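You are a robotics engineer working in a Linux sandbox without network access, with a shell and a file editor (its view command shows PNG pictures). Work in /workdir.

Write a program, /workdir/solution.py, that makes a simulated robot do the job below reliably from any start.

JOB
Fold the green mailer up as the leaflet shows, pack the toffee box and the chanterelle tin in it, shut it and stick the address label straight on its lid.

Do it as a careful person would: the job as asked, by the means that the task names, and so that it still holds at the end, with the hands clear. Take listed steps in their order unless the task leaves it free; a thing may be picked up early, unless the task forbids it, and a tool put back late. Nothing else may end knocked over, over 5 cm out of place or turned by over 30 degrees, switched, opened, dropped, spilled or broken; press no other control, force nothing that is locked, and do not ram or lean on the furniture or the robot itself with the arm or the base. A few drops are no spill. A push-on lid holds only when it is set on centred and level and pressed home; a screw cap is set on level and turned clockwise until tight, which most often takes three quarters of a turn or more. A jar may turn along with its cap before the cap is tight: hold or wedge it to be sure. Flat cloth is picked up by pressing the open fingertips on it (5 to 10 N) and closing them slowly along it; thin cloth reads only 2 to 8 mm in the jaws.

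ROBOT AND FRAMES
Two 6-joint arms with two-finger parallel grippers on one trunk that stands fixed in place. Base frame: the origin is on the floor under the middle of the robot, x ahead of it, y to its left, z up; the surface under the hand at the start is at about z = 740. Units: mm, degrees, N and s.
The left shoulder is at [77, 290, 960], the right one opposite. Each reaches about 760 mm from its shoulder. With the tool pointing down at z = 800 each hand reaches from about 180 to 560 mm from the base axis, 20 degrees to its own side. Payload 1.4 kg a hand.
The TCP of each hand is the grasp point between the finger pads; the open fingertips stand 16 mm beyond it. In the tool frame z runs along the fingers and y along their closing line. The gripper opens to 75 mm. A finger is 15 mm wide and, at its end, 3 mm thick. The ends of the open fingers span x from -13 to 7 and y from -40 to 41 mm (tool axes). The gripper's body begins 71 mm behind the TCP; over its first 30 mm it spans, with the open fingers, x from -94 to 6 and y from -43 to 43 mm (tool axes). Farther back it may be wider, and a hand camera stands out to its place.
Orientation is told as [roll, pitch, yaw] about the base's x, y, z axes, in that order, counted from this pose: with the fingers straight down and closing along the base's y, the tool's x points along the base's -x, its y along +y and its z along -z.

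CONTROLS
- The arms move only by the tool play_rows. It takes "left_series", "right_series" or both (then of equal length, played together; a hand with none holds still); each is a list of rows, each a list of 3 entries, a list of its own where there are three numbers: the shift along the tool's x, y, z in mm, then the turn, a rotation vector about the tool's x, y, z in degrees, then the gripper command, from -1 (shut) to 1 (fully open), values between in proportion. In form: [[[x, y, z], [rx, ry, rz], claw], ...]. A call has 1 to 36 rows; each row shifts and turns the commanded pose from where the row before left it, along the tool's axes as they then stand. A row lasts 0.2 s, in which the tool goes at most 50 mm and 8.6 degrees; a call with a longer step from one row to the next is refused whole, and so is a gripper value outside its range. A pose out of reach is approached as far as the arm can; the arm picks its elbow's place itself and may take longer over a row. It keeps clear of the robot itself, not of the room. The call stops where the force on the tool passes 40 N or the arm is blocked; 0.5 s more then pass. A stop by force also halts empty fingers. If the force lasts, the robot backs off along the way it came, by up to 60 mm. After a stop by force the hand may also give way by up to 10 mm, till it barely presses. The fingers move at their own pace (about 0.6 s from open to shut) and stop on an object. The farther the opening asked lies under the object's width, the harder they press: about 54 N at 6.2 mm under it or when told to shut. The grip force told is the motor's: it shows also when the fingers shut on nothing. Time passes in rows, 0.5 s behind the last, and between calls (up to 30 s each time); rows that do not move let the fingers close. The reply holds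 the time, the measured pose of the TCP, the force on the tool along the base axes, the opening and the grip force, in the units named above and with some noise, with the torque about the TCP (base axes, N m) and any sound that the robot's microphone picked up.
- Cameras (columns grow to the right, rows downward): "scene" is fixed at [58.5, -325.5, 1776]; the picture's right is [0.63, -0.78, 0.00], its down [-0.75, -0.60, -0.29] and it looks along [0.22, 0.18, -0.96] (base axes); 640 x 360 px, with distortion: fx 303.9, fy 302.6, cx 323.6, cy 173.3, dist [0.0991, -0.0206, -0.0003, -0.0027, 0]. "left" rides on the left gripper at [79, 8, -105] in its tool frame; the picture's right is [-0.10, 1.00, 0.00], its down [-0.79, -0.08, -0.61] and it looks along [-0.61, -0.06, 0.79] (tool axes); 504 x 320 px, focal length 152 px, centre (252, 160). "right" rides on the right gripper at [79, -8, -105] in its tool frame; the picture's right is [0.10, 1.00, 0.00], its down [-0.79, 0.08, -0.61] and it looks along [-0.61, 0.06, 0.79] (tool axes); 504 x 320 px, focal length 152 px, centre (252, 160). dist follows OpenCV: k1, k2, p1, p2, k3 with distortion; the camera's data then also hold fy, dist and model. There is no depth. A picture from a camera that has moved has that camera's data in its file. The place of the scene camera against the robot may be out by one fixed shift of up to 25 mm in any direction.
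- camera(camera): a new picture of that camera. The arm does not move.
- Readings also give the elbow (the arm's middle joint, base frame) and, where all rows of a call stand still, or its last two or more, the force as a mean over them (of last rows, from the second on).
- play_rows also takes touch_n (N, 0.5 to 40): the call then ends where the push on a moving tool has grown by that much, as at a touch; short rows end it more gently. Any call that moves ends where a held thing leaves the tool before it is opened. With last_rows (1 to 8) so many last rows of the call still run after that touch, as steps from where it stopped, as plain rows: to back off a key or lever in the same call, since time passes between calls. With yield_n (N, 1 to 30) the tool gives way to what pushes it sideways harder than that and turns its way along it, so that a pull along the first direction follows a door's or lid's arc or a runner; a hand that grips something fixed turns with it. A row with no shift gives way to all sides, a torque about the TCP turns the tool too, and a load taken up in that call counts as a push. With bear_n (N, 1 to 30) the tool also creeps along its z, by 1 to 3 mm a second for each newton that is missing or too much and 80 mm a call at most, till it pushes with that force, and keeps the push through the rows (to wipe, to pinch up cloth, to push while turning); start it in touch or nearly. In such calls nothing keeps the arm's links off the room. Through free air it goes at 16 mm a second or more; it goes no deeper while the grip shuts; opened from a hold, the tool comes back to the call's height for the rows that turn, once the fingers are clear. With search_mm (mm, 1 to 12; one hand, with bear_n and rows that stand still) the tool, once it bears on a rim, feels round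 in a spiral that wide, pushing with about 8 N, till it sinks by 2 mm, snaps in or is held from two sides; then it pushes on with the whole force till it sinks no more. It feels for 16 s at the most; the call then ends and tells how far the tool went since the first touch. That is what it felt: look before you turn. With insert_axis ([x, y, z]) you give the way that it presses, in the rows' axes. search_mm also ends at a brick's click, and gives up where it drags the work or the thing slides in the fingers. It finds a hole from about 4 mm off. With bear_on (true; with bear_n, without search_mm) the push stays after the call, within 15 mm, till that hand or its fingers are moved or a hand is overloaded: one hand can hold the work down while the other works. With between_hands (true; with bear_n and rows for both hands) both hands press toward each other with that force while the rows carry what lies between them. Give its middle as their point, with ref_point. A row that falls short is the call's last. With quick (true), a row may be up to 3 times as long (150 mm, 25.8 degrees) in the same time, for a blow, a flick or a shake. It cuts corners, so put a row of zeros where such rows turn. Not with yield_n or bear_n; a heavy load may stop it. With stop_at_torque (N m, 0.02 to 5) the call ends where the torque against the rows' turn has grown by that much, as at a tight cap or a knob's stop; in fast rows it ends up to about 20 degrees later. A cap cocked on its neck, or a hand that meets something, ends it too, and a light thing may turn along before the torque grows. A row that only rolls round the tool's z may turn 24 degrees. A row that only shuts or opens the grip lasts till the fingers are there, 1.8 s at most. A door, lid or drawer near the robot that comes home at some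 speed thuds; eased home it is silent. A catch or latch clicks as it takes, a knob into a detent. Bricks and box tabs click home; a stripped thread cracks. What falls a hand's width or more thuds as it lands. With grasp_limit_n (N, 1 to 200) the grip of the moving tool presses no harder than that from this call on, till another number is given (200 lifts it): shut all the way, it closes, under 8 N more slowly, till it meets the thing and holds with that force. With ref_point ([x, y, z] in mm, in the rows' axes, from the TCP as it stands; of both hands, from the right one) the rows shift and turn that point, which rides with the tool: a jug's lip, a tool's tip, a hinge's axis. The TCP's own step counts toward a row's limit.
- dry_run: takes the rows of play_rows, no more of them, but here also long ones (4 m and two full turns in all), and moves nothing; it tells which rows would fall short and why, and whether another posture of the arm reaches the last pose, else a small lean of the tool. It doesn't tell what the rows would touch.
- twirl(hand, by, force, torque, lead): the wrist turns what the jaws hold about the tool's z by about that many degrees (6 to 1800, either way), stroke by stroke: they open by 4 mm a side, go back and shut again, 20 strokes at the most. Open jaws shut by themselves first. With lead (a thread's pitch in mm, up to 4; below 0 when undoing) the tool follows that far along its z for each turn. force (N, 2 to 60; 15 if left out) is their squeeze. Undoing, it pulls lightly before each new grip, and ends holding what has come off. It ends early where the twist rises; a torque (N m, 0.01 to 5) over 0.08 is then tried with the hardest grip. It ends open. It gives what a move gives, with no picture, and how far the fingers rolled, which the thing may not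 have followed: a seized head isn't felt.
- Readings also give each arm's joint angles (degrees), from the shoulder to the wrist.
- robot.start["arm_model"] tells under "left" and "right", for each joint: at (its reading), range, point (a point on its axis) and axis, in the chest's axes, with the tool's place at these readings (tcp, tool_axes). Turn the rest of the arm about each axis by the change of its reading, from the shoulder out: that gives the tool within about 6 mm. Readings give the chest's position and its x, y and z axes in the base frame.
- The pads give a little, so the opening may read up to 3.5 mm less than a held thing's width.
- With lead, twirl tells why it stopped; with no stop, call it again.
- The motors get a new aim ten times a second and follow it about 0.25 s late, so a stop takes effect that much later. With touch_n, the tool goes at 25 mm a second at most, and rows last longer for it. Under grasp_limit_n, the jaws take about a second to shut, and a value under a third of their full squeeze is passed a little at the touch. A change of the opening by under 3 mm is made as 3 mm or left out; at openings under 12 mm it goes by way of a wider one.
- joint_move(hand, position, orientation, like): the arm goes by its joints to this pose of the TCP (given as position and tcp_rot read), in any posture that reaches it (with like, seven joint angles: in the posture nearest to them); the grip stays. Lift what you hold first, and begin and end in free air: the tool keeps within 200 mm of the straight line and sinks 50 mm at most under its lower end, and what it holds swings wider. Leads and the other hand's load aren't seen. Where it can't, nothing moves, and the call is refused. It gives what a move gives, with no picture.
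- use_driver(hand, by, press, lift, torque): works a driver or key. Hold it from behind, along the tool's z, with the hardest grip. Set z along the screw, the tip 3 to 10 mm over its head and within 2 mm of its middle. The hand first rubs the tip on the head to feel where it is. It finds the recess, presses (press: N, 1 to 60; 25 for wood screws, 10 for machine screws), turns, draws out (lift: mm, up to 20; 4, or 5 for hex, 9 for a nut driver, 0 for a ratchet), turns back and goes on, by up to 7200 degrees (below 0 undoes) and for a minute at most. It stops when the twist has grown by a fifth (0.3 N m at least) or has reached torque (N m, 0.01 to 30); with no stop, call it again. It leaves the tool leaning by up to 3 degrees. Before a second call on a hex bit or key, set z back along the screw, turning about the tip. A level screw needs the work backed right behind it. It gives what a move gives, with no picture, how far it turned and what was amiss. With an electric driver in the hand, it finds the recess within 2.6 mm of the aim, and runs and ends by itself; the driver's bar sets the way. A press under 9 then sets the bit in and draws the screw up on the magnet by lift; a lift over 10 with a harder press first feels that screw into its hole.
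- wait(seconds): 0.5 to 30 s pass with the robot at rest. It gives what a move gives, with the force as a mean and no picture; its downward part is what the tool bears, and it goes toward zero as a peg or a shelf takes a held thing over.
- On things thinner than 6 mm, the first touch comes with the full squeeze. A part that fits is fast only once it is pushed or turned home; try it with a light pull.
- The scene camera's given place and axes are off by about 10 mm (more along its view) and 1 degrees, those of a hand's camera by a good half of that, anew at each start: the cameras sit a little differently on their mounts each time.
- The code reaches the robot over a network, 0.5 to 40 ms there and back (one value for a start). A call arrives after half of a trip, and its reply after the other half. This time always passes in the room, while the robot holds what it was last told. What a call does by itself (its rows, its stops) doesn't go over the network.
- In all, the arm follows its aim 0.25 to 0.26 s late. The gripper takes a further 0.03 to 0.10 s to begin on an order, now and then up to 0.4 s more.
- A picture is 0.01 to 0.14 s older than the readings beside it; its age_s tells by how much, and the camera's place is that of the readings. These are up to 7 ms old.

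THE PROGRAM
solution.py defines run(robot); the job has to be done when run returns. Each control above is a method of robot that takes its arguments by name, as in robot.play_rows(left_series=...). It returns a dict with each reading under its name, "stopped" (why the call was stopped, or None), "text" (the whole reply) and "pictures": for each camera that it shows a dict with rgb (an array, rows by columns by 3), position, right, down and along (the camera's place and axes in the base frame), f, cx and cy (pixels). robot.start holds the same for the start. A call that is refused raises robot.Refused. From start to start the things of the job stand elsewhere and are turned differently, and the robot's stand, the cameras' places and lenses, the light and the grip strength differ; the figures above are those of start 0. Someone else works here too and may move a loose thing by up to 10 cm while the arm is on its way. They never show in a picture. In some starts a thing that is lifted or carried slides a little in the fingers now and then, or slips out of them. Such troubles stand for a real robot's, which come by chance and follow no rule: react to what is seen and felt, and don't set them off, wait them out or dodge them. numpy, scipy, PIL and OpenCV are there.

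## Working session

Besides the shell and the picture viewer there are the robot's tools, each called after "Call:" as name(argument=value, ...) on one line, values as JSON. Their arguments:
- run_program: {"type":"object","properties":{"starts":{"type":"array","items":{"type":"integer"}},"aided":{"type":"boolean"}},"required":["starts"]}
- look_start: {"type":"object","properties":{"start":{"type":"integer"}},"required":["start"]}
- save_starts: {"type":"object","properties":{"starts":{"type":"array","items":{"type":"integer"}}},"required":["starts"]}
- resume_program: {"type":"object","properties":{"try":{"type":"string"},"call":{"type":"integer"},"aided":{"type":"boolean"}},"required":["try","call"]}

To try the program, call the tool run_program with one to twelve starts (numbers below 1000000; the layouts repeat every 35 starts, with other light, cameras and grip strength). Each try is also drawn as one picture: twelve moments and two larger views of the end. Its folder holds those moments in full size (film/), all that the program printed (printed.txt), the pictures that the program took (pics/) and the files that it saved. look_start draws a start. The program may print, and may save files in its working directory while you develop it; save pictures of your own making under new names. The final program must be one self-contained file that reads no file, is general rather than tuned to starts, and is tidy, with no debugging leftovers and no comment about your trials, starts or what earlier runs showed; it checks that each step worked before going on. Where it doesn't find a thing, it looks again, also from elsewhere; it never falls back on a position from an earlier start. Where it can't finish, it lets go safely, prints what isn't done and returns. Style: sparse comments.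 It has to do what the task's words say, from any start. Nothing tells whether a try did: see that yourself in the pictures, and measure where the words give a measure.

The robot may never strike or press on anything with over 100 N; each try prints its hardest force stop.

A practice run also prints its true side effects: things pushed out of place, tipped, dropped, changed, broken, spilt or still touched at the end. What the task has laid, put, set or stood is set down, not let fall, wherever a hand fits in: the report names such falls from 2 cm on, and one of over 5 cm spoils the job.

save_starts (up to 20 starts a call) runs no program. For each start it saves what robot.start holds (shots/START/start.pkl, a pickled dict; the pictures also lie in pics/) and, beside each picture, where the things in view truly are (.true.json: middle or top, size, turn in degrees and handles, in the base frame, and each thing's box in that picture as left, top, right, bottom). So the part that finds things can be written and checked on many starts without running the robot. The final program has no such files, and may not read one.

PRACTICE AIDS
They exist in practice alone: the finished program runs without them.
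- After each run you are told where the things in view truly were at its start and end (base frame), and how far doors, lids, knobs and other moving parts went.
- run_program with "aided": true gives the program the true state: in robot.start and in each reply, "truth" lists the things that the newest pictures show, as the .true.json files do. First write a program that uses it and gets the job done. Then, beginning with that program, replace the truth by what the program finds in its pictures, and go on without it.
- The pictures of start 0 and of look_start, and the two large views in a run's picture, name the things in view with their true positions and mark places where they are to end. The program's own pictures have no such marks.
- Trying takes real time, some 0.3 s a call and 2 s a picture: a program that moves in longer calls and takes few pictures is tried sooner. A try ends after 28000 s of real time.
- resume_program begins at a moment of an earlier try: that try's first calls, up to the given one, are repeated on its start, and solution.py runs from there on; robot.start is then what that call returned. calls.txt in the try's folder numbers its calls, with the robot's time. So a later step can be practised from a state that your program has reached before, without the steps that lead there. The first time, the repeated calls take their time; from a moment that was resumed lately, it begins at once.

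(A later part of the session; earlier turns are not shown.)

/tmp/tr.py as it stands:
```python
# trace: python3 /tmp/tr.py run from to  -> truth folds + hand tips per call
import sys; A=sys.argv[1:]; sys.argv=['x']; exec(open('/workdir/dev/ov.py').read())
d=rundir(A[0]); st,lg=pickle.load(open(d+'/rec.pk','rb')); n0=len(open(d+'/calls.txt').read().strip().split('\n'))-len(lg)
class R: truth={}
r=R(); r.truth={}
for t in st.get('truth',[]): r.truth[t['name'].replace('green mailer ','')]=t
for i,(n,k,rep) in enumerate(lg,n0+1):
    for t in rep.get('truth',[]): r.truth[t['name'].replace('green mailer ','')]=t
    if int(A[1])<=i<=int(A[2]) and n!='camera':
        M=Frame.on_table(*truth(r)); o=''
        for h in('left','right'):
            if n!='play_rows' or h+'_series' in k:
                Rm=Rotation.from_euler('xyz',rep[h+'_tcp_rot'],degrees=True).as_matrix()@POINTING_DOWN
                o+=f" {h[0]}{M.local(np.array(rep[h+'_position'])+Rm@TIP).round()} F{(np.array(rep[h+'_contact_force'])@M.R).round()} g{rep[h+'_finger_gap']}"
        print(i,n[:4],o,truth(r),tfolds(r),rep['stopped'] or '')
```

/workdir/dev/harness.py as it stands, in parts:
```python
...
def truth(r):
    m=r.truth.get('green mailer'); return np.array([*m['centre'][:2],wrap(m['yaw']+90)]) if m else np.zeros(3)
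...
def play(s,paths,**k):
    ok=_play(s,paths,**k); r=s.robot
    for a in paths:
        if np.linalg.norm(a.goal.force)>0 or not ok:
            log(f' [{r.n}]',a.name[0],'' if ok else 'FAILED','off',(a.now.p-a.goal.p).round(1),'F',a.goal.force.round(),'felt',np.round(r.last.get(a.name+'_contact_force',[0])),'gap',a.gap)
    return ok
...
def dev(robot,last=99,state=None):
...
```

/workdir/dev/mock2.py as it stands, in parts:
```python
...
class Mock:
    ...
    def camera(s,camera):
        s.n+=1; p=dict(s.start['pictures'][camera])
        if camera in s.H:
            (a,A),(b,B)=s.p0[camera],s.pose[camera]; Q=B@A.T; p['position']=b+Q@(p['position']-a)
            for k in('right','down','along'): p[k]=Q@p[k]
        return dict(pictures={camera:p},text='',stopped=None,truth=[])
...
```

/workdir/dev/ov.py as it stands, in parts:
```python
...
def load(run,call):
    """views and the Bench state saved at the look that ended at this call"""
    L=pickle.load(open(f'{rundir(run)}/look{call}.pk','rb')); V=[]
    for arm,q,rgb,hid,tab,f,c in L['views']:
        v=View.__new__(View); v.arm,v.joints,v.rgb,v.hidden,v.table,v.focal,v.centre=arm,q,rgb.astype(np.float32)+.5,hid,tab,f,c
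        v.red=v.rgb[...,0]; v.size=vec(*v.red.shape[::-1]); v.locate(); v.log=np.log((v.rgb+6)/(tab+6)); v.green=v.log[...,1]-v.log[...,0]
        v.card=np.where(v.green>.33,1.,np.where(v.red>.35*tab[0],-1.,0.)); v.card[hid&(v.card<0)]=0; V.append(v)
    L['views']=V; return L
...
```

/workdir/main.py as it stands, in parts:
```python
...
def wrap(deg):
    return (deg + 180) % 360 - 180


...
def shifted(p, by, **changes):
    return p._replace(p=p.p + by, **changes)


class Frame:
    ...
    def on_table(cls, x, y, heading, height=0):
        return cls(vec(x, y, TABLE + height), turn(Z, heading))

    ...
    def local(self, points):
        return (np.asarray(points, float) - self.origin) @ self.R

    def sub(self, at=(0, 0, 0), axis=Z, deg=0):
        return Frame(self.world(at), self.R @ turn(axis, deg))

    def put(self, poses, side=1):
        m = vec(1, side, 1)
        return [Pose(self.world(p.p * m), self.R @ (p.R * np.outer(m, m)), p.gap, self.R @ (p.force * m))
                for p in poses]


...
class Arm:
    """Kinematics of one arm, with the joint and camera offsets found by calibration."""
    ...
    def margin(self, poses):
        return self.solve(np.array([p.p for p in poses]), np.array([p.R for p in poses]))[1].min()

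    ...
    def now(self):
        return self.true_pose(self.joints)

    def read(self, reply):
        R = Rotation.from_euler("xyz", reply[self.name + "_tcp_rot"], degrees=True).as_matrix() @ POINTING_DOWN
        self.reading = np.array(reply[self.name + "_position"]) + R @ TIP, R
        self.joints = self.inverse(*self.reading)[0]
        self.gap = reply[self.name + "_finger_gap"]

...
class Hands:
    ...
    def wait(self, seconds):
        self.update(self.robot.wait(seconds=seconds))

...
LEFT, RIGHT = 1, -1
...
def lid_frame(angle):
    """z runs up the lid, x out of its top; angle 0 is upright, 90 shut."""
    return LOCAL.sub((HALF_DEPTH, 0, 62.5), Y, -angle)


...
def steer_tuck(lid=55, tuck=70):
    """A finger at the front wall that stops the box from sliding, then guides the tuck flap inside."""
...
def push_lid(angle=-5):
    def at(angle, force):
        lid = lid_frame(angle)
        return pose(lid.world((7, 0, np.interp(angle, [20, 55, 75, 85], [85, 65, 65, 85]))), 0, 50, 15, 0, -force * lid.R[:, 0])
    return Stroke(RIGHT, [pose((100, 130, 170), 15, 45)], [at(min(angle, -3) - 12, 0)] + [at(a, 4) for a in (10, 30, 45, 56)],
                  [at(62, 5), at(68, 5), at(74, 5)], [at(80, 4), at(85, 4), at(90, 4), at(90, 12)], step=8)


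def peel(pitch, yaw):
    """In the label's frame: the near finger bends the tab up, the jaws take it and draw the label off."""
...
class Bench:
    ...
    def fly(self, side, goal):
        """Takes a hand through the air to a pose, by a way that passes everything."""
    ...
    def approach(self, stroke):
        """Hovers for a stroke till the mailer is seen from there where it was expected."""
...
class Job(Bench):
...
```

```bash
cd /workdir; cat dev/s7.py; cat dev/ov.py; python3 /tmp/tr.py 078 240 262
```

```text
exec(open('/workdir/dev/s6.py').read())
def lab(d):
    t=[t for t in d.last['truth'] if t['name']=='address label']; f=[t for t in d.last['truth'] if t['name']=='label feeder']
    print(f'[{d.n}]',[(x['centre'],x['yaw'],x['tilt'],x['foot_top_z']) for x in t+f],'F',d.F('right'),'gap',d.last['right_finger_gap'])
def peel(d):
    h='right'; t=thing(d,'address label'); L=Frame(t['centre'],t['yaw']); L.c=L.P(-33,0,75)
    def P(x,z,beta,gap): return W(d,h,L.P(x,0,z),L.R@ori(h,90-beta,0,90),g=gp(gap),pt=TIP+V(0,gap/2,0)*sg)
    sg=np.sign(-(ori(h,0,0,90)[:,1])[0])
    d.jgo(h,*P(-45,40,50,50)); d.pic('right','a'); mv(d,h,P(-40,-20,50,50),P(-12,-20,50,50),step=10); d.pic('right','b'); d.pic('scene','b'); lab(d); d.mark('b')
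    mv(d,h,P(-10,-10,50,40),P(-8,0,50,25),P(-6,4,50,12),P(-5,5,50,0),step=4); d.wait(1); d.pic('right','c'); d.pic('scene','c'); lab(d); d.mark('c')
    for i,(x,z) in enumerate(((-5,20),(5,50),(15,80),(15,120),(15,170))):
        mv(d,h,P(x,z,50,0),step=6); d.pic('scene',f'd{i}'); lab(d)
    d.pic('right','e'); d.mark('e')
def peel(d,beta=65,yw=-90):
    h='right'; t=thing(d,'address label'); L=Frame(t['centre'],t['yaw']); L.c=L.P(-33,0,75)
    def P(x,z,gap): return W(d,h,L.P(x,0,z),L.R@ori(h,90-beta,0,yw),g=gp(gap),pt=TIP+V(0,gap/2,0)*sg)
    sg=np.sign(-(ori(h,0,0,yw)[:,1])[0])
    d.jgo(h,*P(-45,70,50)); mv(d,h,P(-38,-18,60),P(-18,-18,60),step=10); lab(d)
    mv(d,h,P(-14,-8,50),P(-10,0,35),P(-6,5,20),P(-4,7,10),P(-3,7,0),step=4); d.wait(1); d.pic('right','c'); lab(d)
    mv(d,h,P(-3,20,0),P(10,50,0),P(35,85,0),P(35,130,0),step=8); d.pic('scene','d'); lab(d); d.mark('peeled')
def twist(d,M,N):
    h='left'; C=lambda t,z,F=0:(lambda f:W(d,h,f.P(0,0,z),f.R@rpy([0,-22,-85]),(0,0,-F),1))(Frame(M.c+(N.c-M.c)*t,(np.degrees(np.arctan2(M.R[1,0],M.R[0,0]))*(1-t)+np.degrees(np.arctan2(N.R[1,0],N.R[0,0]))*t)-90))
    d.jgo(h,*C(0,110)); mv(d,h,C(0,70),C(0,64,8),step=8); mv(d,h,*[C(t,64,8) for t in np.linspace(0,1,9)[1:]],step=15,ang=5); mv(d,h,C(1,110)); mv(d,h,W(d,h,N.P(170,0,150),ori(h,10,20,0))); print(d.ang())
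def lay(d,beta=65,yw=-90):
    h='right'; H='left'; M=MF(d)
    R=M.R@ori(h,90-beta,0,yw); P=lambda v,z,R=R,gap=0,u=-19:W(d,h,M.P(v,u,z),R,g=gp(gap))
    d.jgo(h,*P(15,175)); d.pic('scene'); t=thing(d,'address label'); lab(d); c=M.R.T@(V(*t['centre'])-M.c); far=c+57*V(cosd(t['tilt']),0,-sind(t['tilt'])); print('far',far)
    e=V(57,-19,63)-far; v0,u0,z0=15+e[0],-19+e[1],175+e[2]
    mv(d,h,P(v0,z0+8,u=u0),P(v0,z0-3,u=u0),step=5); d.pic('scene','touch'); lab(d); d.mark('touch')
    for k,(dv,z) in enumerate(((-10,138),(-24,116),(-36,95),(-44,80))):
        mv(d,h,P(v0+dv,z,u=u0),step=6); d.pic('scene',f'lay{k}'); lab(d)
    d.mark('laid')
    Q=lambda v,z,F=0,gap=50:W(d,H,M.P(v,-19,z),M.R@rot([0,0,1],180)@ori(H,0,0,0)@np.eye(3) if 0 else M.R@rot([0,1,0],35)@rpy([0,0,-90]),(0,0,-F))
    d.jgo(H,*Q(60,120)); mv(d,H,Q(35,70),Q(35,63,6),step=8); d.pic('scene','press'); lab(d)
    mv(d,h,P(v0-44,80,u=u0,gap=20)); d.pic('scene','open'); lab(d); mv(d,h,P(v0-60,80,u=u0,gap=20),P(v0-90,130,u=u0,gap=20),step=6); d.pic('scene','away'); lab(d); d.mark('away')
    mv(d,H,Q(-50,63,6),step=10); mv(d,H,Q(-50,100),Q(150,150)); d.pic('scene','end'); lab(d)
def lay(d,beta=65,yw=90,Z0=3):
    h='right'; H='left'; M=MF(d); M.c=M.P(40,0,Z0)
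    R=M.R@ori(h,90-beta,0,yw); P=lambda v,z,R=R,gap=0,u=-19:W(d,h,M.P(v,u,z),R,g=gp(gap))
    d.jgo(H,*W(d,H,V(380,250,900),ori(H,10,10,0)))
    d.jgo(h,*P(15,125)); d.pic('scene'); t=thing(d,'address label'); lab(d); c=M.R.T@(V(*t['centre'])-M.c); far=c+57*V(cosd(t['tilt']),0,-sind(t['tilt'])); print('far',far)
    e=V(57,-19,0)-far; v0,u0,z0=15+e[0],-19+e[1],125+e[2]
    mv(d,h,P(v0,z0+8,u=u0),P(v0,z0-3,u=u0),step=5); d.pic('scene','a'); lab(d); d.mark('touch')
    for k,(dv,z) in enumerate(((-10,75),(-24,53),(-36,32),(-44,17))):
        mv(d,h,P(v0+dv,z,u=u0),step=6); d.pic('scene',f'b{k}'); lab(d)
    d.mark('laid')
    mv(d,h,P(v0-44,17,u=u0,gap=16)); d.pic('scene','c'); lab(d); mv(d,h,P(v0-60,14,u=u0,gap=16),step=4); d.pic('scene','d'); lab(d); mv(d,h,P(v0-90,14,u=u0,gap=16),P(v0-100,70,u=u0,gap=16),step=6); d.pic('scene','e'); lab(d); d.mark('away')
    d.wait(5); d.pic('scene'); lab(d)
def off(d):
    h='right'; H='left'; M=MF(d); M.c=M.P(40,0,3); p,R=d.cmd[h]
    Q=lambda v,z,F=0,u=85:W(d,H,M.P(v,u,z),M.R@ori(H,0,55,90),(0,0,-F))
    d.jgo(H,*Q(50,50,0,130)); mv(d,H,Q(45,10),Q(45,0,15),step=8)
    mv(d,h,(p,R,gp(16)))
    for i,(v,z) in enumerate(((-14,-6),(-22,-8),(-28,-8),(-36,-8),(-46,-8),(-60,-8))):
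        mv(d,h,(p+M.R@V(v,0,z),R,gp(16)),step=3); d.wait(1); d.pic('scene',f'a{i}'); lab(d)
    mv(d,h,(p+M.R@V(-70,-200,80),R,-1)); d.pic('scene','b'); lab(d)
    mv(d,H,Q(45,30),Q(45,30,0,-19),Q(45,0,8,-19),Q(-50,0,8,-19),Q(-50,40,0,-19),step=10); d.jgo(H,*W(d,H,V(380,250,900),ori(H,10,10,0))); d.pic('scene','c'); lab(d)
# overlay: python3 dev/ov.py run staterun call [call..]  (calls as numbered in log.txt: the look ends at that call). Uses truth + gauge.
import sys,glob,pickle,os; sys.path.insert(0,'/workdir'); os.chdir('/tmp/mock')
exec(open('/workdir/dev/harness.py').read())
def rundir(x): return sorted(glob.glob('/workdir/runs/*'))[-1] if x=='last' else glob.glob(f'/workdir/runs/{x}*')[0]
def load(run,call):
    """views and the Bench state saved at the look that ended at this call"""
    L=pickle.load(open(f'{rundir(run)}/look{call}.pk','rb')); V=[]
    for arm,q,rgb,hid,tab,f,c in L['views']:
        v=View.__new__(View); v.arm,v.joints,v.rgb,v.hidden,v.table,v.focal,v.centre=arm,q,rgb.astype(np.float32)+.5,hid,tab,f,c
        v.red=v.rgb[...,0]; v.size=vec(*v.red.shape[::-1]); v.locate(); v.log=np.log((v.rgb+6)/(tab+6)); v.green=v.log[...,1]-v.log[...,0]
        v.card=np.where(v.green>.33,1.,np.where(v.red>.35*tab[0],-1.,0.)); v.card[hid&(v.card<0)]=0; V.append(v)
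    L['views']=V; return L
def _fa():
    def from_above(self, image, points):
        q = self.pixels(points).astype(np.float32)
        q[self.sample(self.hidden, q, 0) > 0] = -9
        return cv2.remap(image, q[..., 0], q[..., 1], cv2.INTER_LINEAR, borderValue=(np.nan,) * 3)

    View.from_above=from_above
_fa()
def draw(v,place,folds):
    im=np.clip(v.rgb*1.2,0,255).astype(np.uint8)[:,:,::-1].copy(); im[v.hidden]//=2; im=cv2.resize(im,None,fx=2,fy=2)
    fr=panel_frames(Frame.on_table(*place),folds); pts,n=v.silhouette(fr)
    for name,p in pts.items():
        for q in (v.pixels(fr[name].world(p))+.5)*2: cv2.circle(im,tuple(map(int,q)),1,(0,0,255),-1)
    return im

if sys.argv[0].endswith('ov.py'):
    ims=[]
    for c in sys.argv[2:]:
        L=load(sys.argv[1],c); ims+=[cv2.putText(draw(v,L['place'],L['folds']),c+v.arm.name,(5,30),0,1,(0,255,255),2) for v in L['views']]
    ims+=[ims[0]*0]*(len(ims)%2); cv2.imwrite('/tmp/a.png',cv2.resize(np.vstack([np.hstack(ims[i:i+2]) for i in range(0,len(ims),2)]),None,fx=.55,fy=.55,interpolation=cv2.INTER_AREA))
241 play  l[-96.  71.  99.] F[ 1. -0.  2.] g0.0 [396. -47.  -1.] fr90 ba90 li5 tu72 lfe90 lbe90 lw104 lo90 lr86 li93 rfe90 rbe90 rw100 ro90 rr84 ri96 
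244 play  r[ 100. -133.  177.] F[-0. -0.  1.] g0.0 [396. -47.  -1.] fr90 ba90 li5 tu72 lfe90 lbe90 lw104 lo90 lr86 li93 rfe90 rbe90 rw100 ro90 rr84 ri96 
245 play  l[-59.   8.  33.] F[-3.  1.  2.] g0.0 [396. -47.  -1.] fr90 ba90 li5 tu72 lfe90 lbe90 lw104 lo90 lr86 li93 rfe90 rbe90 rw100 ro90 rr84 ri96 
246 play  r[  8.  -1. 111.] F[ 7. -1.  3.] g0.0 [393. -48.  -2.] fr90 ba91 li50 tu72 lfe90 lbe90 lw103 lo90 lr86 li93 rfe90 rbe90 rw100 ro90 rr84 ri96 
247 play  l[ 1. 22. 87.] F[-4.  2.  1.] g0.0 [349. -45.  -9.] fr90 ba91 li10 tu82 lfe90 lbe90 lw103 lo90 lr86 li93 rfe90 rbe90 rw99 ro90 rr84 ri96 
248 play  r[58.  0. 88.] F[ 1. -0.  2.] g0.0 [337. -43. -12.] fr90 ba91 li4 tu80 lfe90 lbe90 lw103 lo90 lr86 li93 rfe90 rbe90 rw99 ro90 rr84 ri96 
249 play  l[-56.  88. 119.] F[ 2. -2. -1.] g0.0 [334. -43. -12.] fr90 ba91 li8 tu72 lfe90 lbe90 lw103 lo90 lr86 li93 rfe90 rbe90 rw99 ro90 rr84 ri96 
250 play  r[ 62. -12.  54.] F[ 3.  1. -1.] g0.0 [311. -37. -14.] fr90 ba91 li9 tu72 lfe90 lbe90 lw103 lo90 lr86 li93 rfe90 rbe90 rw99 ro90 rr84 ri96 
251 wait  l[-35.  85. 119.] F[ 1. -1. -1.] g0.0 r[ 61. -12.  54.] F[ 1.  0. -0.] g0.0 [311. -37. -14.] fr90 ba91 li9 tu72 lfe90 lbe90 lw103 lo90 lr86 li93 rfe90 rbe90 rw99 ro90 rr84 ri96 
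252 play  r[ 57.   1. 137.] F[ 3.  1. -1.] g0.0 [311. -37. -14.] fr90 ba91 li9 tu72 lfe90 lbe90 lw103 lo90 lr86 li93 rfe90 rbe90 rw99 ro90 rr84 ri96 
253 play  r[  69. -210.  175.] F[4. 2. 0.] g75.0 [311. -38. -14.] fr90 ba91 li10 tu72 lfe90 lbe90 lw103 lo90 lr86 li93 rfe90 rbe90 rw99 ro90 rr84 ri96 
```

```bash
cd /workdir; ls runs | tail -8; for r in 075 076 077; do echo == $r; python3 /tmp/tr.py $r 241 270 | sed -e 's/lfe90 lbe90//; s/rfe90 rbe90//; s/lo90 lr8. li9.//; s/ro90 rr8. ri9.//' ; done; cat runs/077*/printed.txt | head -40
```

```text
071_start10
072_start10
073_start10
074_start10
075_start10
076_start10
077_start10
078_start10
== 075
241 play  l[-97.  72.  96.] F[ 2. -1.  1.] g0.0 [396. -44.  -1.] fr90 ba91 li5 tu99  lw104   rw100  
244 play  r[ 100. -132.  176.] F[-5. -0. -1.] g0.0 [396. -44.  -1.] fr90 ba91 li5 tu99  lw104   rw100  
245 play  l[-58.   9.  33.] F[-2.  1. -0.] g0.0 [396. -44.  -1.] fr90 ba91 li5 tu99  lw104   rw100  
246 play  r[  7.  -3. 109.] F[ 2. -1.  1.] g0.0 [394. -44.  -1.] fr90 ba91 li52 tu99  lw103   rw100  
247 play  l[-45.  22.  78.] F[-3.  1.  2.] g0.0 [394. -43.  -1.] fr90 ba91 li52 tu112  lw103   rw100  
248 play  r[  1.  -4. 100.] F[1. 0. 4.] g0.0 [394. -43.  -1.] fr90 ba91 li61 tu111  lw103   rw100  
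249 play  l[-95. 101. 118.] F[ 1. -3. -1.] g0.0 [393. -43.  -1.] fr90 ba91 li61 tu105  lw103   rw100  
250 play  r[-22.  -8.  64.] F[ 1. -0.  7.] g0.0 [391. -44.  -1.] fr89 ba91 li92 tu98  lw103   rw100  
251 wait  l[-93. 102. 118.] F[ 0. -2. -1.] g0.0 r[-22.  -8.  64.] F[ 1. -0.  7.] g0.0 [391. -44.  -1.] fr89 ba91 li92 tu98  lw103   rw100  
252 play  r[-23.  -1. 135.] F[-0.  1. -1.] g0.0 [391. -44.  -1.] fr89 ba91 li64 tu104  lw103   rw100  
253 play  r[ -59. -208.  172.] F[-2. -0. -2.] g74.6 [391. -44.  -1.] fr89 ba91 li64 tu104  lw103   rw100  
== 076
241 play  l[-97.  69.  97.] F[ 1. -2. -3.] g0.0 [396. -41.  -1.] fr90 ba91 li4 tu100 lfe90 lw104   rw100  
244 play  r[ 101. -132.  176.] F[-7.  1. -1.] g0.0 [396. -41.  -1.] fr90 ba91 li4 tu100 lfe90 lw104   rw100  
245 play  l[-58.   9.  33.] F[-2.  2.  2.] g0.0 [396. -41.  -1.] fr90 ba91 li4 tu100 lfe90 lw104   rw100  
246 play  r[  8.  -2. 109.] F[ 2. -1.  3.] g0.0 [394. -42.  -2.] fr90 ba91 li51 tu99 lfe90 lw103   rw100  
247 play  l[-44.  23.  79.] F[-3.  2.  1.] g0.0 [394. -42.  -2.] fr90 ba91 li51 tu112 lfe90 lw103   rw100  
248 play  r[ 2. -1. 99.] F[2. 0. 2.] g0.0 [394. -42.  -2.] fr90 ba91 li62 tu110 lfe90 lw103   rw100  
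249 play  l[-97. 102. 119.] F[ 1. -1. -0.] g0.0 [394. -42.  -2.] fr90 ba91 li62 tu105 lfe90 lw103   rw100  
250 play  r[-24.  -8.  64.] F[ 3. -1.  6.] g0.0 [394. -41.  -2.] fr89 ba91 li92 tu99 lfe90 lw103   rw100  
251 wait  l[-97. 101. 119.] F[ 1. -1. -1.] g0.0 r[-24.  -8.  64.] F[2. 0. 6.] g0.0 [394. -41.  -2.] fr89 ba91 li92 tu99 lfe90 lw103   rw100  
252 play  r[-25.   1.  85.] F[ 2.  1. -0.] g0.0 [394. -41.  -2.] fr89 ba91 li79 tu99 lfe90 lw103   rw100  
253 play  r[-26.  -0. 135.] F[-0. -0. -0.] g0.0 [394. -41.  -2.] fr89 ba91 li66 tu104 lfe90 lw103   rw100  
254 wait  l[-97. 102. 119.] F[-0. -1.  0.] g0.0 r[-26.   0. 136.] F[ 1.  1. -2.] g0.0 [394. -41.  -2.] fr89 ba91 li66 tu104 lfe90 lw103   rw100  
255 play  r[-24.  -8.  64.] F[ 3. -0.  5.] g0.0 [394. -41.  -2.] fr89 ba91 li92 tu99 lfe90 lw103   rw100  
256 wait  l[-97. 102. 119.] F[ 0.  0. -1.] g0.0 r[-24.  -9.  64.] F[1. 0. 5.] g0.0 [394. -41.  -2.] fr90 ba91 li92 tu99 lfe90 lw103   rw100  
257 play  r[-26.  -1.  84.] F[ 0.  1. -0.] g0.0 [394. -41.  -2.] fr90 ba91 li91 tu99 lfe90 lw103   rw100  
258 play  r[-24.   0. 134.] F[-0. -0. -2.] g0.0 [394. -41.  -2.] fr90 ba91 li91 tu99 lfe90 lw103   rw100  
259 wait  l[-97. 102. 119.] F[0. 0. 0.] g0.0 r[-24.   0. 134.] F[ 1.  1. -2.] g0.0 [394. -41.  -2.] fr90 ba91 li91 tu99 lfe90 lw103   rw100  
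== 077
241 play  l[-97.  69.  97.] F[ 1. -3. -1.] g0.0 [396. -41.  -1.] fr90 ba91 li4 tu100 lw104  rw100  
244 play  r[ 101. -132.  176.] F[ 2. -1. -1.] g0.0 [396. -41.  -1.] fr90 ba91 li4 tu100 lw104  rw100  
245 play  l[-57.   9.  33.] F[-2.  2.  2.] g0.0 [396. -41.  -1.] fr90 ba91 li4 tu100 lw104  rw100  
246 play  r[  7.  -1. 109.] F[2. 0. 4.] g0.0 [395. -42.  -2.] fr90 ba91 li52 tu99 lw103  rw100  
247 play  l[-44.  24.  78.] F[-3.  2.  2.] g0.0 [394. -42.  -2.] fr90 ba91 li52 tu112 lw103  rw100  
248 play  r[ 2. -1. 99.] F[3. 0. 2.] g0.0 [394. -42.  -2.] fr90 ba91 li62 tu110 lw103  rw100  
249 play  l[-96. 101. 119.] F[ 1. -2. -2.] g0.0 [394. -41.  -2.] fr90 ba91 li62 tu105 lw103  rw100  
250 play  r[-22.  -7.  64.] F[-3.  1.  5.] g0.0 [393. -42.  -3.] fr89 ba91 li92 tu99 lw103  rw100  
251 play  l[-69.  49.  50.] F[-2.  2.  1.] g0.0 [393. -42.  -3.] fr89 ba91 li92 tu99 lw103  rw100  
252 play  l[-55.  46.  56.] F[-4.  2.  1.] g0.0 [398. -43.  -6.] fr90 ba91 li92 tu99 lw103  rw100  
253 wait  l[-56.  46.  56.] F[-4.  2.  1.] g0.0 r[-26.  -7.  64.] F[-0. -2.  6.] g0.0 [399. -43.  -6.] fr90 ba91 li92 tu99 lw103  rw100  
254 play  l[-98.  40.  72.] F[ 2. -2. -2.] g0.0 [399. -43.  -6.] fr90 ba91 li92 tu99 lw103  rw100  
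255 play  r[-29.  -2. 134.] F[-0.  0. -2.] g0.0 [399. -43.  -6.] fr89 ba91 li65 tu104 lw103  rw100  
256 wait  l[-98.  40.  72.] F[ 0. -1. -2.] g0.0 r[-29.  -1. 135.] F[ 2.  0. -1.] g0.0 [399. -43.  -6.] fr89 ba91 li65 tu104 lw103  rw100  
257 play  r[-27.  -8.  64.] F[-2. -1.  4.] g0.0 [399. -43.  -6.] fr89 ba91 li92 tu99 lw103  rw100  
258 play  l[-77.  44.  48.] F[-3.  2.  2.] g0.0 [399. -43.  -6.] fr89 ba91 li92 tu99 lw103  rw100  
259 play  l[-45.  46.  70.] F[-2.  1.  2.] g0.0 [403. -45.  -8.] fr90 ba91 li92 tu99 lw103  rw100  
260 wait  l[-44.  46.  71.] F[-1.  1.  1.] g0.0 r[-30.  -7.  64.] F[-1. -1.  6.] g0.0 [403. -45.  -8.] fr90 ba91 li92 tu99 lw103  rw100  
261 play  l[-105.   39.   72.] F[ 2. -2. -3.] g0.0 [403. -45.  -8.] fr90 ba91 li92 tu99 lw103  rw100  
262 play  r[-35.  -0. 133.] F[ 0.  1. -1.] g0.0 [403. -45.  -8.] fr90 ba91 li91 tu99 lw103  rw100  
263 wait  l[-105.   39.   72.] F[ 1. -1. -2.] g0.0 r[-34.  -0. 133.] F[-0.  0. -0.] g0.0 [403. -45.  -8.] fr90 ba91 li91 tu99 lw103  rw100  
264 wait  l[-105.   39.   72.] F[ 1. -0.  0.] g0.0 r[-34.  -0. 134.] F[ 1. -1. -1.] g0.0 [403. -45.  -8.] fr90 ba91 li91 tu99 lw103  rw100  
down 250 [89.3, 91.3, 91.5, 98.8] [393. -42.  -3.]
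squeeze 253 [89.5, 91.3, 91.5, 98.8] [399. -43.  -6.]
[-50.7  46.7  56.2] 54.05373742723909
off 254 [89.5, 91.3, 91.5, 98.8] [399. -43.  -6.]
-> 256 [89.4, 91.0, 65.3, 104.1] [399. -43.  -6.]
down 257 [89.4, 91.3, 91.5, 98.8] [399. -43.  -6.]
squeeze 260 [89.5, 91.3, 91.5, 98.8] [403. -45.  -8.]
[-32.7  44.9  71.5] 47.95765787727479
off 261 [89.5, 91.3, 91.5, 98.8] [403. -45.  -8.]
-> 263 [89.5, 91.2, 90.8, 98.8] [403. -45.  -8.]
 264 [89.5, 91.2, 90.8, 98.8] [403. -45.  -8.]
11 ok @264 141s fr90 ba91 li91 tu99 lfe90 lbe90 lw103 lo90 lr86 li93 rfe90 rbe90 rw100 ro90 rr84 ri96
```

```bash
cd /workdir; cat > solution.py <<'E'
exec(open('/workdir/dev/harness.py').read())
main.ATTEMPTS=1
def S(self,t=''):
    r=self.hands.robot; M=Frame.on_table(*truth(r))
    print(t,r.n,[r.truth[k]['now'] for k in('lid','tuck flap')],truth(r),*[M.local(a.now.p).round() for a in self.hands.arms],flush=True)
def shut(self):
    steer, push = steer_tuck(), push_lid(self.lid_angle); r=self.hands.robot
    self.approach(steer)
    self.fly(RIGHT, self.mailer.put(push.hover)[0])
    self.play(steer, steer.hover, steer.enter)
    self.play(push, push.hover, push.enter); S(self,'pushed')
    x, _, z = lid_frame(0).local(self.mailer.local(self.arms[RIGHT].now.p))
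    steer = steer_tuck(np.degrees(np.arctan2(-x, z)) + 6, self.folds["tuck"]); print(self.mailer.place,self.folds)
    for p in steer.work: self.play(steer,[p]); S(self,str(p.p))
    r.camera(camera='scene')
    for p in push.work: self.play(push,[p]); S(self,'R')
    self.play(steer, steer.leave); S(self,'left away')
    self.play(push, push.leave); S(self,'down')
    self.hands.wait(2)
    self.play(push, [shifted(push.leave[-1], 60 * Z, force=0 * Z)]); S(self,'up')
Job.shut=shut
def run(robot): dev(robot,last=11,state=(78,10))
E
```

```text
(no output)
```

Call:
resume_program(try="078", call=240, aided=true)

```text
refused: try: one of 067_start10, 068_start10, 069_start10, 070_start10, 071_start10, 072_start10, 073_start10, 074_start10, 075_start10, 076_start10, 077_start10, 078_start10
```

Call:
resume_program(try="078_start10", call=240, aided=true)

```text
start 10: the program ran to its end; ended at 579 s after 22 calls; force stops 0; side effects: none; picture: runs/079_start10/film.png
truly, at the start (base frame, mm): green mailer middle [448.0, 16.0, 741.0], turned -179.0 degrees; toffee box middle [595.0, 214.0, 749.0], turned -37.0 degrees; green mailer inside top [448.0, 12.0, 743.0], turned -179.0 degrees; chanterelle tin middle [458.0, 313.0, 749.0], turned -46.0 degrees; address label middle [569.0, -438.0, 815.0], turned -77.0 degrees; green mailer right back ear middle [334.0, -70.0, 741.0], turned to 0.0 degrees (shut 90.0, open 0.0); green mailer right lid wing middle [345.0, -158.0, 741.0], turned to 0.0 degrees (shut 90.0, open 0.0); green mailer right outer wall middle [324.0, 15.0, 741.0], turned to -0.0 degrees (shut 90.0, open 0.0); green mailer right wall top middle [290.0, 15.0, 741.0], turned to -0.0 degrees (shut 90.0, open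 0.0); green mailer right inner wall middle [256.0, 14.0, 741.0], turned to -0.0 degrees (shut 90.0, open 0.0); green mailer back wall middle [448.0, -71.0, 741.0], turned to -0.0 degrees (shut 90.0, open 0.0); green mailer lid middle [449.0, -156.0, 741.0], turned to -0.0 degrees (shut 90.0, open 0.0); green mailer right front ear middle [332.0, 101.0, 741.0], turned to -0.0 degrees (shut 90.0, open 0.0); green mailer tuck flap middle [450.0, -238.0, 741.0], turned to -0.0 degrees (shut 90.0, open 0.0); green mailer front wall middle [447.0, 103.0, 741.0], turned to 0.0 degrees (shut 90.0, open 0.0); green mailer left lid wing middle [554.0, -156.0, 741.0], turned to 0.0 degrees (shut 90.0, open 0.0)
truly, at the end (base frame, mm): green mailer middle [396.0, -47.0, 741.0], turned -94.0 degrees; chanterelle tin middle [393.0, -49.0, 770.0], turned -94.0 degrees; address label middle [569.0, -438.0, 815.0], turned -77.0 degrees; green mailer lid middle [396.0, -48.0, 800.0], turned to 91.2 degrees (shut 90.0, open 0.0); green mailer right wall top middle [390.0, -138.0, 803.0], turned to 83.7 degrees (shut 90.0, open 0.0); green mailer front wall middle [339.0, -44.0, 772.0], turned to 89.2 degrees (shut 90.0, open 0.0); green mailer tuck flap middle [342.0, -44.0, 771.0], turned to 88.4 degrees (shut 90.0, open 0.0); green mailer right lid wing middle [391.0, -126.0, 778.0], turned to 99.5 degrees (shut 90.0, open 0.0); green mailer right inner wall middle [390.0, -134.0, 773.0], turned to 95.5 degrees (shut 90.0, open 0.0); green mailer right front ear middle [358.0, -135.0, 771.0], turned to 89.5 degrees (shut 90.0, open 0.0); green mailer left wall top middle [402.0, 43.0, 803.0], turned to 86.2 degrees (shut 90.0, open 0.0); green mailer right outer wall middle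 [389.0, -141.0, 772.0], turned to 89.6 degrees (shut 90.0, open 0.0); green mailer back wall middle [451.0, -51.0, 772.0], turned to 91.2 degrees (shut 90.0, open 0.0); green mailer left lid wing middle [401.0, 29.0, 778.0], turned to 103.2 degrees (shut 90.0, open 0.0); green mailer left inner wall middle [401.0, 39.0, 773.0], turned to 93.1 degrees (shut 90.0, open 0.0); green mailer left outer wall middle [402.0, 46.0, 772.0], turned to 89.6 degrees (shut 90.0, open 0.0)
truly, parts that move: green mailer right back ear turns from 90 (shut) to 0 (open) degrees: 0 at the start, 0 to 0 on the way, 0 at the end; green mailer right lid wing turns from 90 (shut) to 0 (open) degrees: 0 at the start, -0.9 to 172 on the way, 99.5 at the end; green mailer right outer wall turns from 90 (shut) to 0 (open) degrees: -0 at the start, -0 to 89.6 on the way, 89.6 at the end; green mailer right wall top turns from 90 (shut) to 0 (open) degrees: -0 at the start, -0 to 83.7 on the way, 83.7 at the end; green mailer right inner wall turns from 90 (shut) to 0 (open) degrees: -0 at the start, -0 to 97.4 on the way, 95.5 at the end; green mailer back wall turns from 90 (shut) to 0 (open) degrees: -0 at the start, -0 to 91.3 on the way, 91.2 at the end; green mailer lid turns from 90 (shut) to 0 (open) degrees: -0 at the start, -41.4 to 91.2 on the way, 91.2 at the end; green mailer right front ear turns from 90 (shut) to 0 (open) degrees: -0 at the start, -0 to 89.5 on the way, 89.5 at the end
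pushed 246 [49.2, 71.9] [393. -48.  -2.] [-62.   4.  32.] [  2.  -5. 107.]
[390.8 -50.2  -0.9] {'front': np.float64(94.53439859470863), 'back': np.float64(90.91210941542072), 'lid': np.float64(5.05185793956455), 'tuck': np.float64(76.98724110721926), 'left front ear': np.float64(84.41886652167855), 'right front ear': np.float64(79.94090505482558), 'left back ear': np.float64(82.36285307645193), 'right back ear': np.float64(73.19009023155422), 'left outer': np.float64(89.5259304096405), 'left ridge': 90, 'left inner': 90, 'right outer': np.float64(85.34816691684033), 'right ridge': 90, 'right inner': 90, 'left wing': np.float64(99.55423232381864), 'right wing': np.float64(100.6452875956185)}
[-85.  15.  50.] 247 [49.5, 71.9] [393. -48.  -2.] [-86.  12.  49.] [  2.  -5. 107.]
[-100.   20.  105.] 248 [49.8, 71.9] [393. -48.  -2.] [-103.   17.  103.] [  2.  -5. 107.]
[-75.2  20.  114.5] 249 [49.9, 71.9] [393. -48.  -2.] [-78.  17. 113.] [  2.  -5. 107.]
[-72.3  20.  106.9] 250 [50.4, 73.9] [393. -48.  -2.] [-75.  19. 104.] [  1.  -5. 106.]
[-68.1  20.  100. ] 251 [51.2, 81.7] [393. -48.  -2.] [-71.  19.  97.] [  0.  -5. 106.]
[-62.7  20.   94. ] 252 [51.2, 90.6] [393. -48.  -2.] [-65.  19.  92.] [  0.  -5. 106.]
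[-56.2  20.   89.2] 253 [51.3, 100.3] [393. -48.  -2.] [-58.  19.  87.] [  0.  -5. 106.]
[-48.9  20.   85.7] 254 [51.4, 111.0] [393. -48.  -2.] [-49.  19.  85.] [  0.  -5. 106.]
R 256 [60.2, 110.0] [393. -48.  -2.] [-49.  19.  85.] [-5. -6. 97.]
R 257 [63.2, 108.2] [394. -48.  -2.] [-51.  20.  85.] [-7. -6. 94.]
R 258 [69.7, 103.4] [396. -47.  -4.] [-54.  17.  84.] [-10.  -7.  87.]
left away 259 [70.7, 103.0] [396. -47.  -4.] [-109.   90.  120.] [-10.  -7.  86.]
down 260 [91.2, 88.4] [396. -47.  -4.] [-109.   90.  120.] [-32. -16.  60.]
up 262 [91.2, 88.4] [396. -47.  -4.] [-109.   91.  120.] [-33.  -7. 131.]
11 ok @262 59s fr89 ba91 li91 tu88 lfe90 lbe90 lw103 lo90 lr86 li93 rfe90 rbe90 rw100 ro90 rr84 ri96
```

```bash
cd /workdir; cat /tmp/dry.py; ls /tmp/mock | head -30; cat > /tmp/lab3.py <<'E'
import sys,pickle,json; sys.path.insert(0,'/workdir'); sys.dont_write_bytecode=True
from main import *
np.set_printoptions(precision=0,suppress=True,linewidth=200)
import glob
for s in range(35):
    st=pickle.load(open(f'/workdir/shots/{s}/start.pkl','rb'))
    T=json.load(open(glob.glob(f'/workdir/shots/{s}/**/*scene*.true.json',recursive=True)[0]))
    T=T if isinstance(T,list) else T.get('things',T)
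    l=[t for t in T if t['name']=='address label']
    if not l: print(s,'no label'); continue
    l=l[0]; arm=Arm(st,'right'); L=Frame.on_table(*l['centre'][:2],l['yaw'],75)
    h=wrap(l['yaw']); 
    if abs(h)>90: L=L.sub(deg=180)
    print(s,L.place,*[np.array([arm.margin(L.put(peel(p,y).hover+peel(p,y).enter+peel(p,y).work+peel(p,y).leave[:2])) for p in (0,10,20,30,40)]) for y in (90,-90)])
E
python3 /tmp/lab3.py
```

```text
# dry run of Job with truth instead of vision
import sys,os,json; os.makedirs('/tmp/mock',exist_ok=True); os.chdir('/tmp/mock'); sys.path.insert(0,'/workdir/dev')
exec(open('/workdir/dev/harness.py').read()); from mock2 import Mock
def dry(st,last=99,first=1):
    r=Rec(Mock(st)); J=Job(r); T={}
    for f in glob.glob(f'/workdir/shots/{st}/pics/*.true.json'):
        for t in json.load(open(f))['things']: T[t['name']]=t
    l=T['address label']; m=T['green mailer']; J.mailer=Frame.on_table(*m['centre'][:2],m['yaw']+90); J.label=Frame.on_table(*l['centre'][:2],l['yaw']+90,75)
    J.goods={n:Frame.on_table(*T[n]['centre'][:2],T[n]['yaw']) for n in GOODS}
    near=np.clip(min(min(g.origin[0] for g in J.goods.values())-70,l['centre'][0]-70,m['centre'][0]-90),170,315)
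    J.site=Site(J.arms,J.label,np.array([[-1,0,near],[0,1,-l['centre'][1]-820]]),J.mailer); f=f'/tmp/mock/plan{st}.pk'
    if os.path.exists(f): J.places=pickle.load(open(f,'rb'))
    else:
        J.places={}; p=None
        for n,s in STAGES.items(): J.places[n]=p=J.site.choose(s,p)
        pickle.dump(J.places,open(f,'wb'))
    J.hands.travel({a:BASE.put(SURVEY[-1:],a.side) for a in J.hands.arms})
    Bench.look=lambda s,scans:True; Job.see_good=lambda s,n:True; Job.see_label=lambda s:True; main.expect=lambda c,t:c or t.startswith(('the jaws','the wall','the label')) or 'slipped' in t or print('EXPECT',t); main.ONE_PLY=main.TWO_PLY=None
    _fly=Bench.fly
    def fly(s,side,goal):
        a=s.arms[side]; pts=s.obstacles(side); tr=[]; r.r.hook=lambda m:tr.append(Pose(m.pose[a.name][0]+m.pose[a.name][1]@TIP,m.pose[a.name][1],m.gap[a.name],None)); n=r.n
        _fly(s,side,goal); r.r.hook=None; c=[clearance(p,pts) for p in tr]
        if min(c)<8: print(f'   fly {a.name} n={n} rows {len(tr)} c {c[0]:.0f} {min(c):.0f} {c[-1]:.0f} ->',s.mailer.local(goal.p).round())
    J.fly=fly.__get__(J); _sl=J.slide
    def slide(n,spot): print('   slide',n[:3],J.goods[n].origin[:2],spot[:2]); _sl(n,spot)
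    _in=J.hands.go_both; LEGS=[]
    J.hands.go_both=lambda p,step:(len(p[J.hands.left])>4 and LEGS.append(len(p[J.hands.left])),_in(p,step))[1]
    J.slide=slide; out=f'{st} near {near:.0f}:'
    for i,(what,step) in list(enumerate(J.steps()))[first:last+1]:
        t0=time.time()
        try: step()
        except Setback as e: print('  SETBACK',st,what,e); break
        out+=f' {i}@{r.n}/{time.time()-t0:.0f}s'
    print(out,'legs',LEGS,'rows',sum(max(len(k.get('left_series',[])),len(k.get('right_series',[]))) for _,k,_ in r.log),flush=True)
for st in sys.argv[1:]: dry(int(st))
a0_scene.pkl
a1_scene.pkl
a2_scene.pkl
a3_scene.pkl
a4_scene.pkl
a5_scene.pkl
a_right.pkl
a_scene.pkl
away_scene.pkl
b0_scene.pkl
b1_scene.pkl
b2_scene.pkl
b3_scene.pkl
b_right.pkl
b_scene.pkl
c_right.pkl
c_scene.pkl
d0_scene.pkl
d1_scene.pkl
d2_scene.pkl
d3_scene.pkl
d4_scene.pkl
d_scene.pkl
e_right.pkl
e_scene.pkl
end_scene.pkl
f_scene.pkl
in_scene.pkl
lay0_scene.pkl
lay1_scene.pkl
0 [ 268. -418.   67.] [-48. -39. -30. -22. -13.] [30. 26. 20. 14.  6.]
1 [ 240. -363.   73.] [-51. -39. -28. -18.  -9.] [31. 27. 22. 16.  9.]
2 [ 485. -396.  -53.] [17. 27. 37. 46. 53.] [-11. -14. -17. -19. -20.]
3 [ 464. -414.  -82.] [15. 19. 21. 23. 23.] [-42. -47. -51. -56. -62.]
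4 [ 598. -357.  -74.] [-31. -26. -22. -18. -15.] [-43. -46. -50. -53. -56.]
5 [ 403. -365.   62.] [-50. -57. -62. -60. -53.] [24. 25. 25. 23. 20.]
6 [ 399. -291.  -70.] [26. 26. 26. 25. 22.] [-49. -56. -62. -60. -53.]
7 [ 392. -425.   75.] [-52. -46. -39. -33. -25.] [22. 17. 11.  4. -5.]
8 [ 452. -413.   77.] [-55. -50. -45. -39. -32.] [ 13.   9.   2.  -7. -24.]
9 [ 361. -348.  -53.] [30. 35. 39. 39. 37.] [-16. -21. -27. -33. -40.]
10 [ 569. -438.  -77.] [-23. -15.  -9.  -3.   2.] [-36. -39. -42. -45. -48.]
11 [ 299. -443.   73.] [-41. -34. -26. -19. -12.] [28. 23. 16.  8. -1.]
12 [ 533. -354.  -76.] [-9.  1.  6.  8.  9.] [-45. -49. -53. -58. -62.]
13 [ 394. -426.  -70.] [26. 32. 37. 41. 45.] [-22. -27. -32. -37. -42.]
14 [ 345. -230.  -74.] [28. 25. 21. 16.  9.] [-60. -52. -44. -36. -28.]
15 [ 372. -274.   84.] [-59. -62. -56. -48. -40.] [27. 26. 24. 20. 15.]
16 [ 437. -359.   57.] [-42. -47. -53. -59. -61.] [21. 24. 26. 27. 26.]
17 [ 404. -374.  -83.] [24. 25. 26. 24. 22.] [-48. -54. -61. -62. -56.]
18 [ 614. -210.  -65.] [-44. -41. -39. -37. -37.] [-50. -53. -57. -60. -62.]
19 [ 361. -477.  -60.] [28. 37. 45. 38. 31.] [ 2. -1. -3. -6. -8.]
20 [ 399. -331.  -88.] [24. 23. 20. 16. 10.] [-62. -60. -53. -46. -38.]
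21 [ 234. -234.   84.] [-44. -59. -61. -46. -31.] [30. 30. 28. 25. 20.]
22 [ 337. -423.   87.] [-33. -27. -21. -15.  -8.] [ 26.  19.  11.   1. -10.]
23 [ 516. -381.   61.] [-47. -51. -56. -60. -62.] [ 1.  6.  8. 10.  9.]
24 [ 553. -372.  -72.] [-9. -6.  2.  7. 11.] [-38. -42. -46. -49. -52.]
25 [ 314. -314.   74.] [-59. -62. -53. -44. -34.] [30. 29. 27. 23. 17.]
26 [ 405. -388.  -52.] [27. 35. 42. 45. 40.] [ -8. -12. -15. -18. -22.]
27 [ 398. -362.   54.] [-41. -47. -53. -60. -62.] [26. 28. 30. 30. 29.]
28 [ 548. -293.  -81.] [-12. -12. -13. -15. -18.] [-59. -62. -60. -55. -50.]
29 [ 376. -217.   88.] [-52. -58. -62. -57. -49.] [26. 27. 26. 24. 20.]
30 [ 309. -405.   59.] [-61. -58. -49. -40. -31.] [30. 28. 25. 20. 14.]
31 [ 538. -251.  -90.] [-13. -18. -24. -30. -37.] [-53. -48. -44. -38. -32.]
32 [ 372. -348.   69.] [-57. -62. -58. -50. -42.] [27. 26. 24. 21. 16.]
33 [ 550. -446.  -69.] [-12.  -2.  10.  19.  27.] [-25. -28. -31. -33. -35.]
34 [ 597. -203.   63.] [-26. -29. -31. -33. -34.] [-28. -17.  -6.   3.  12.]
```

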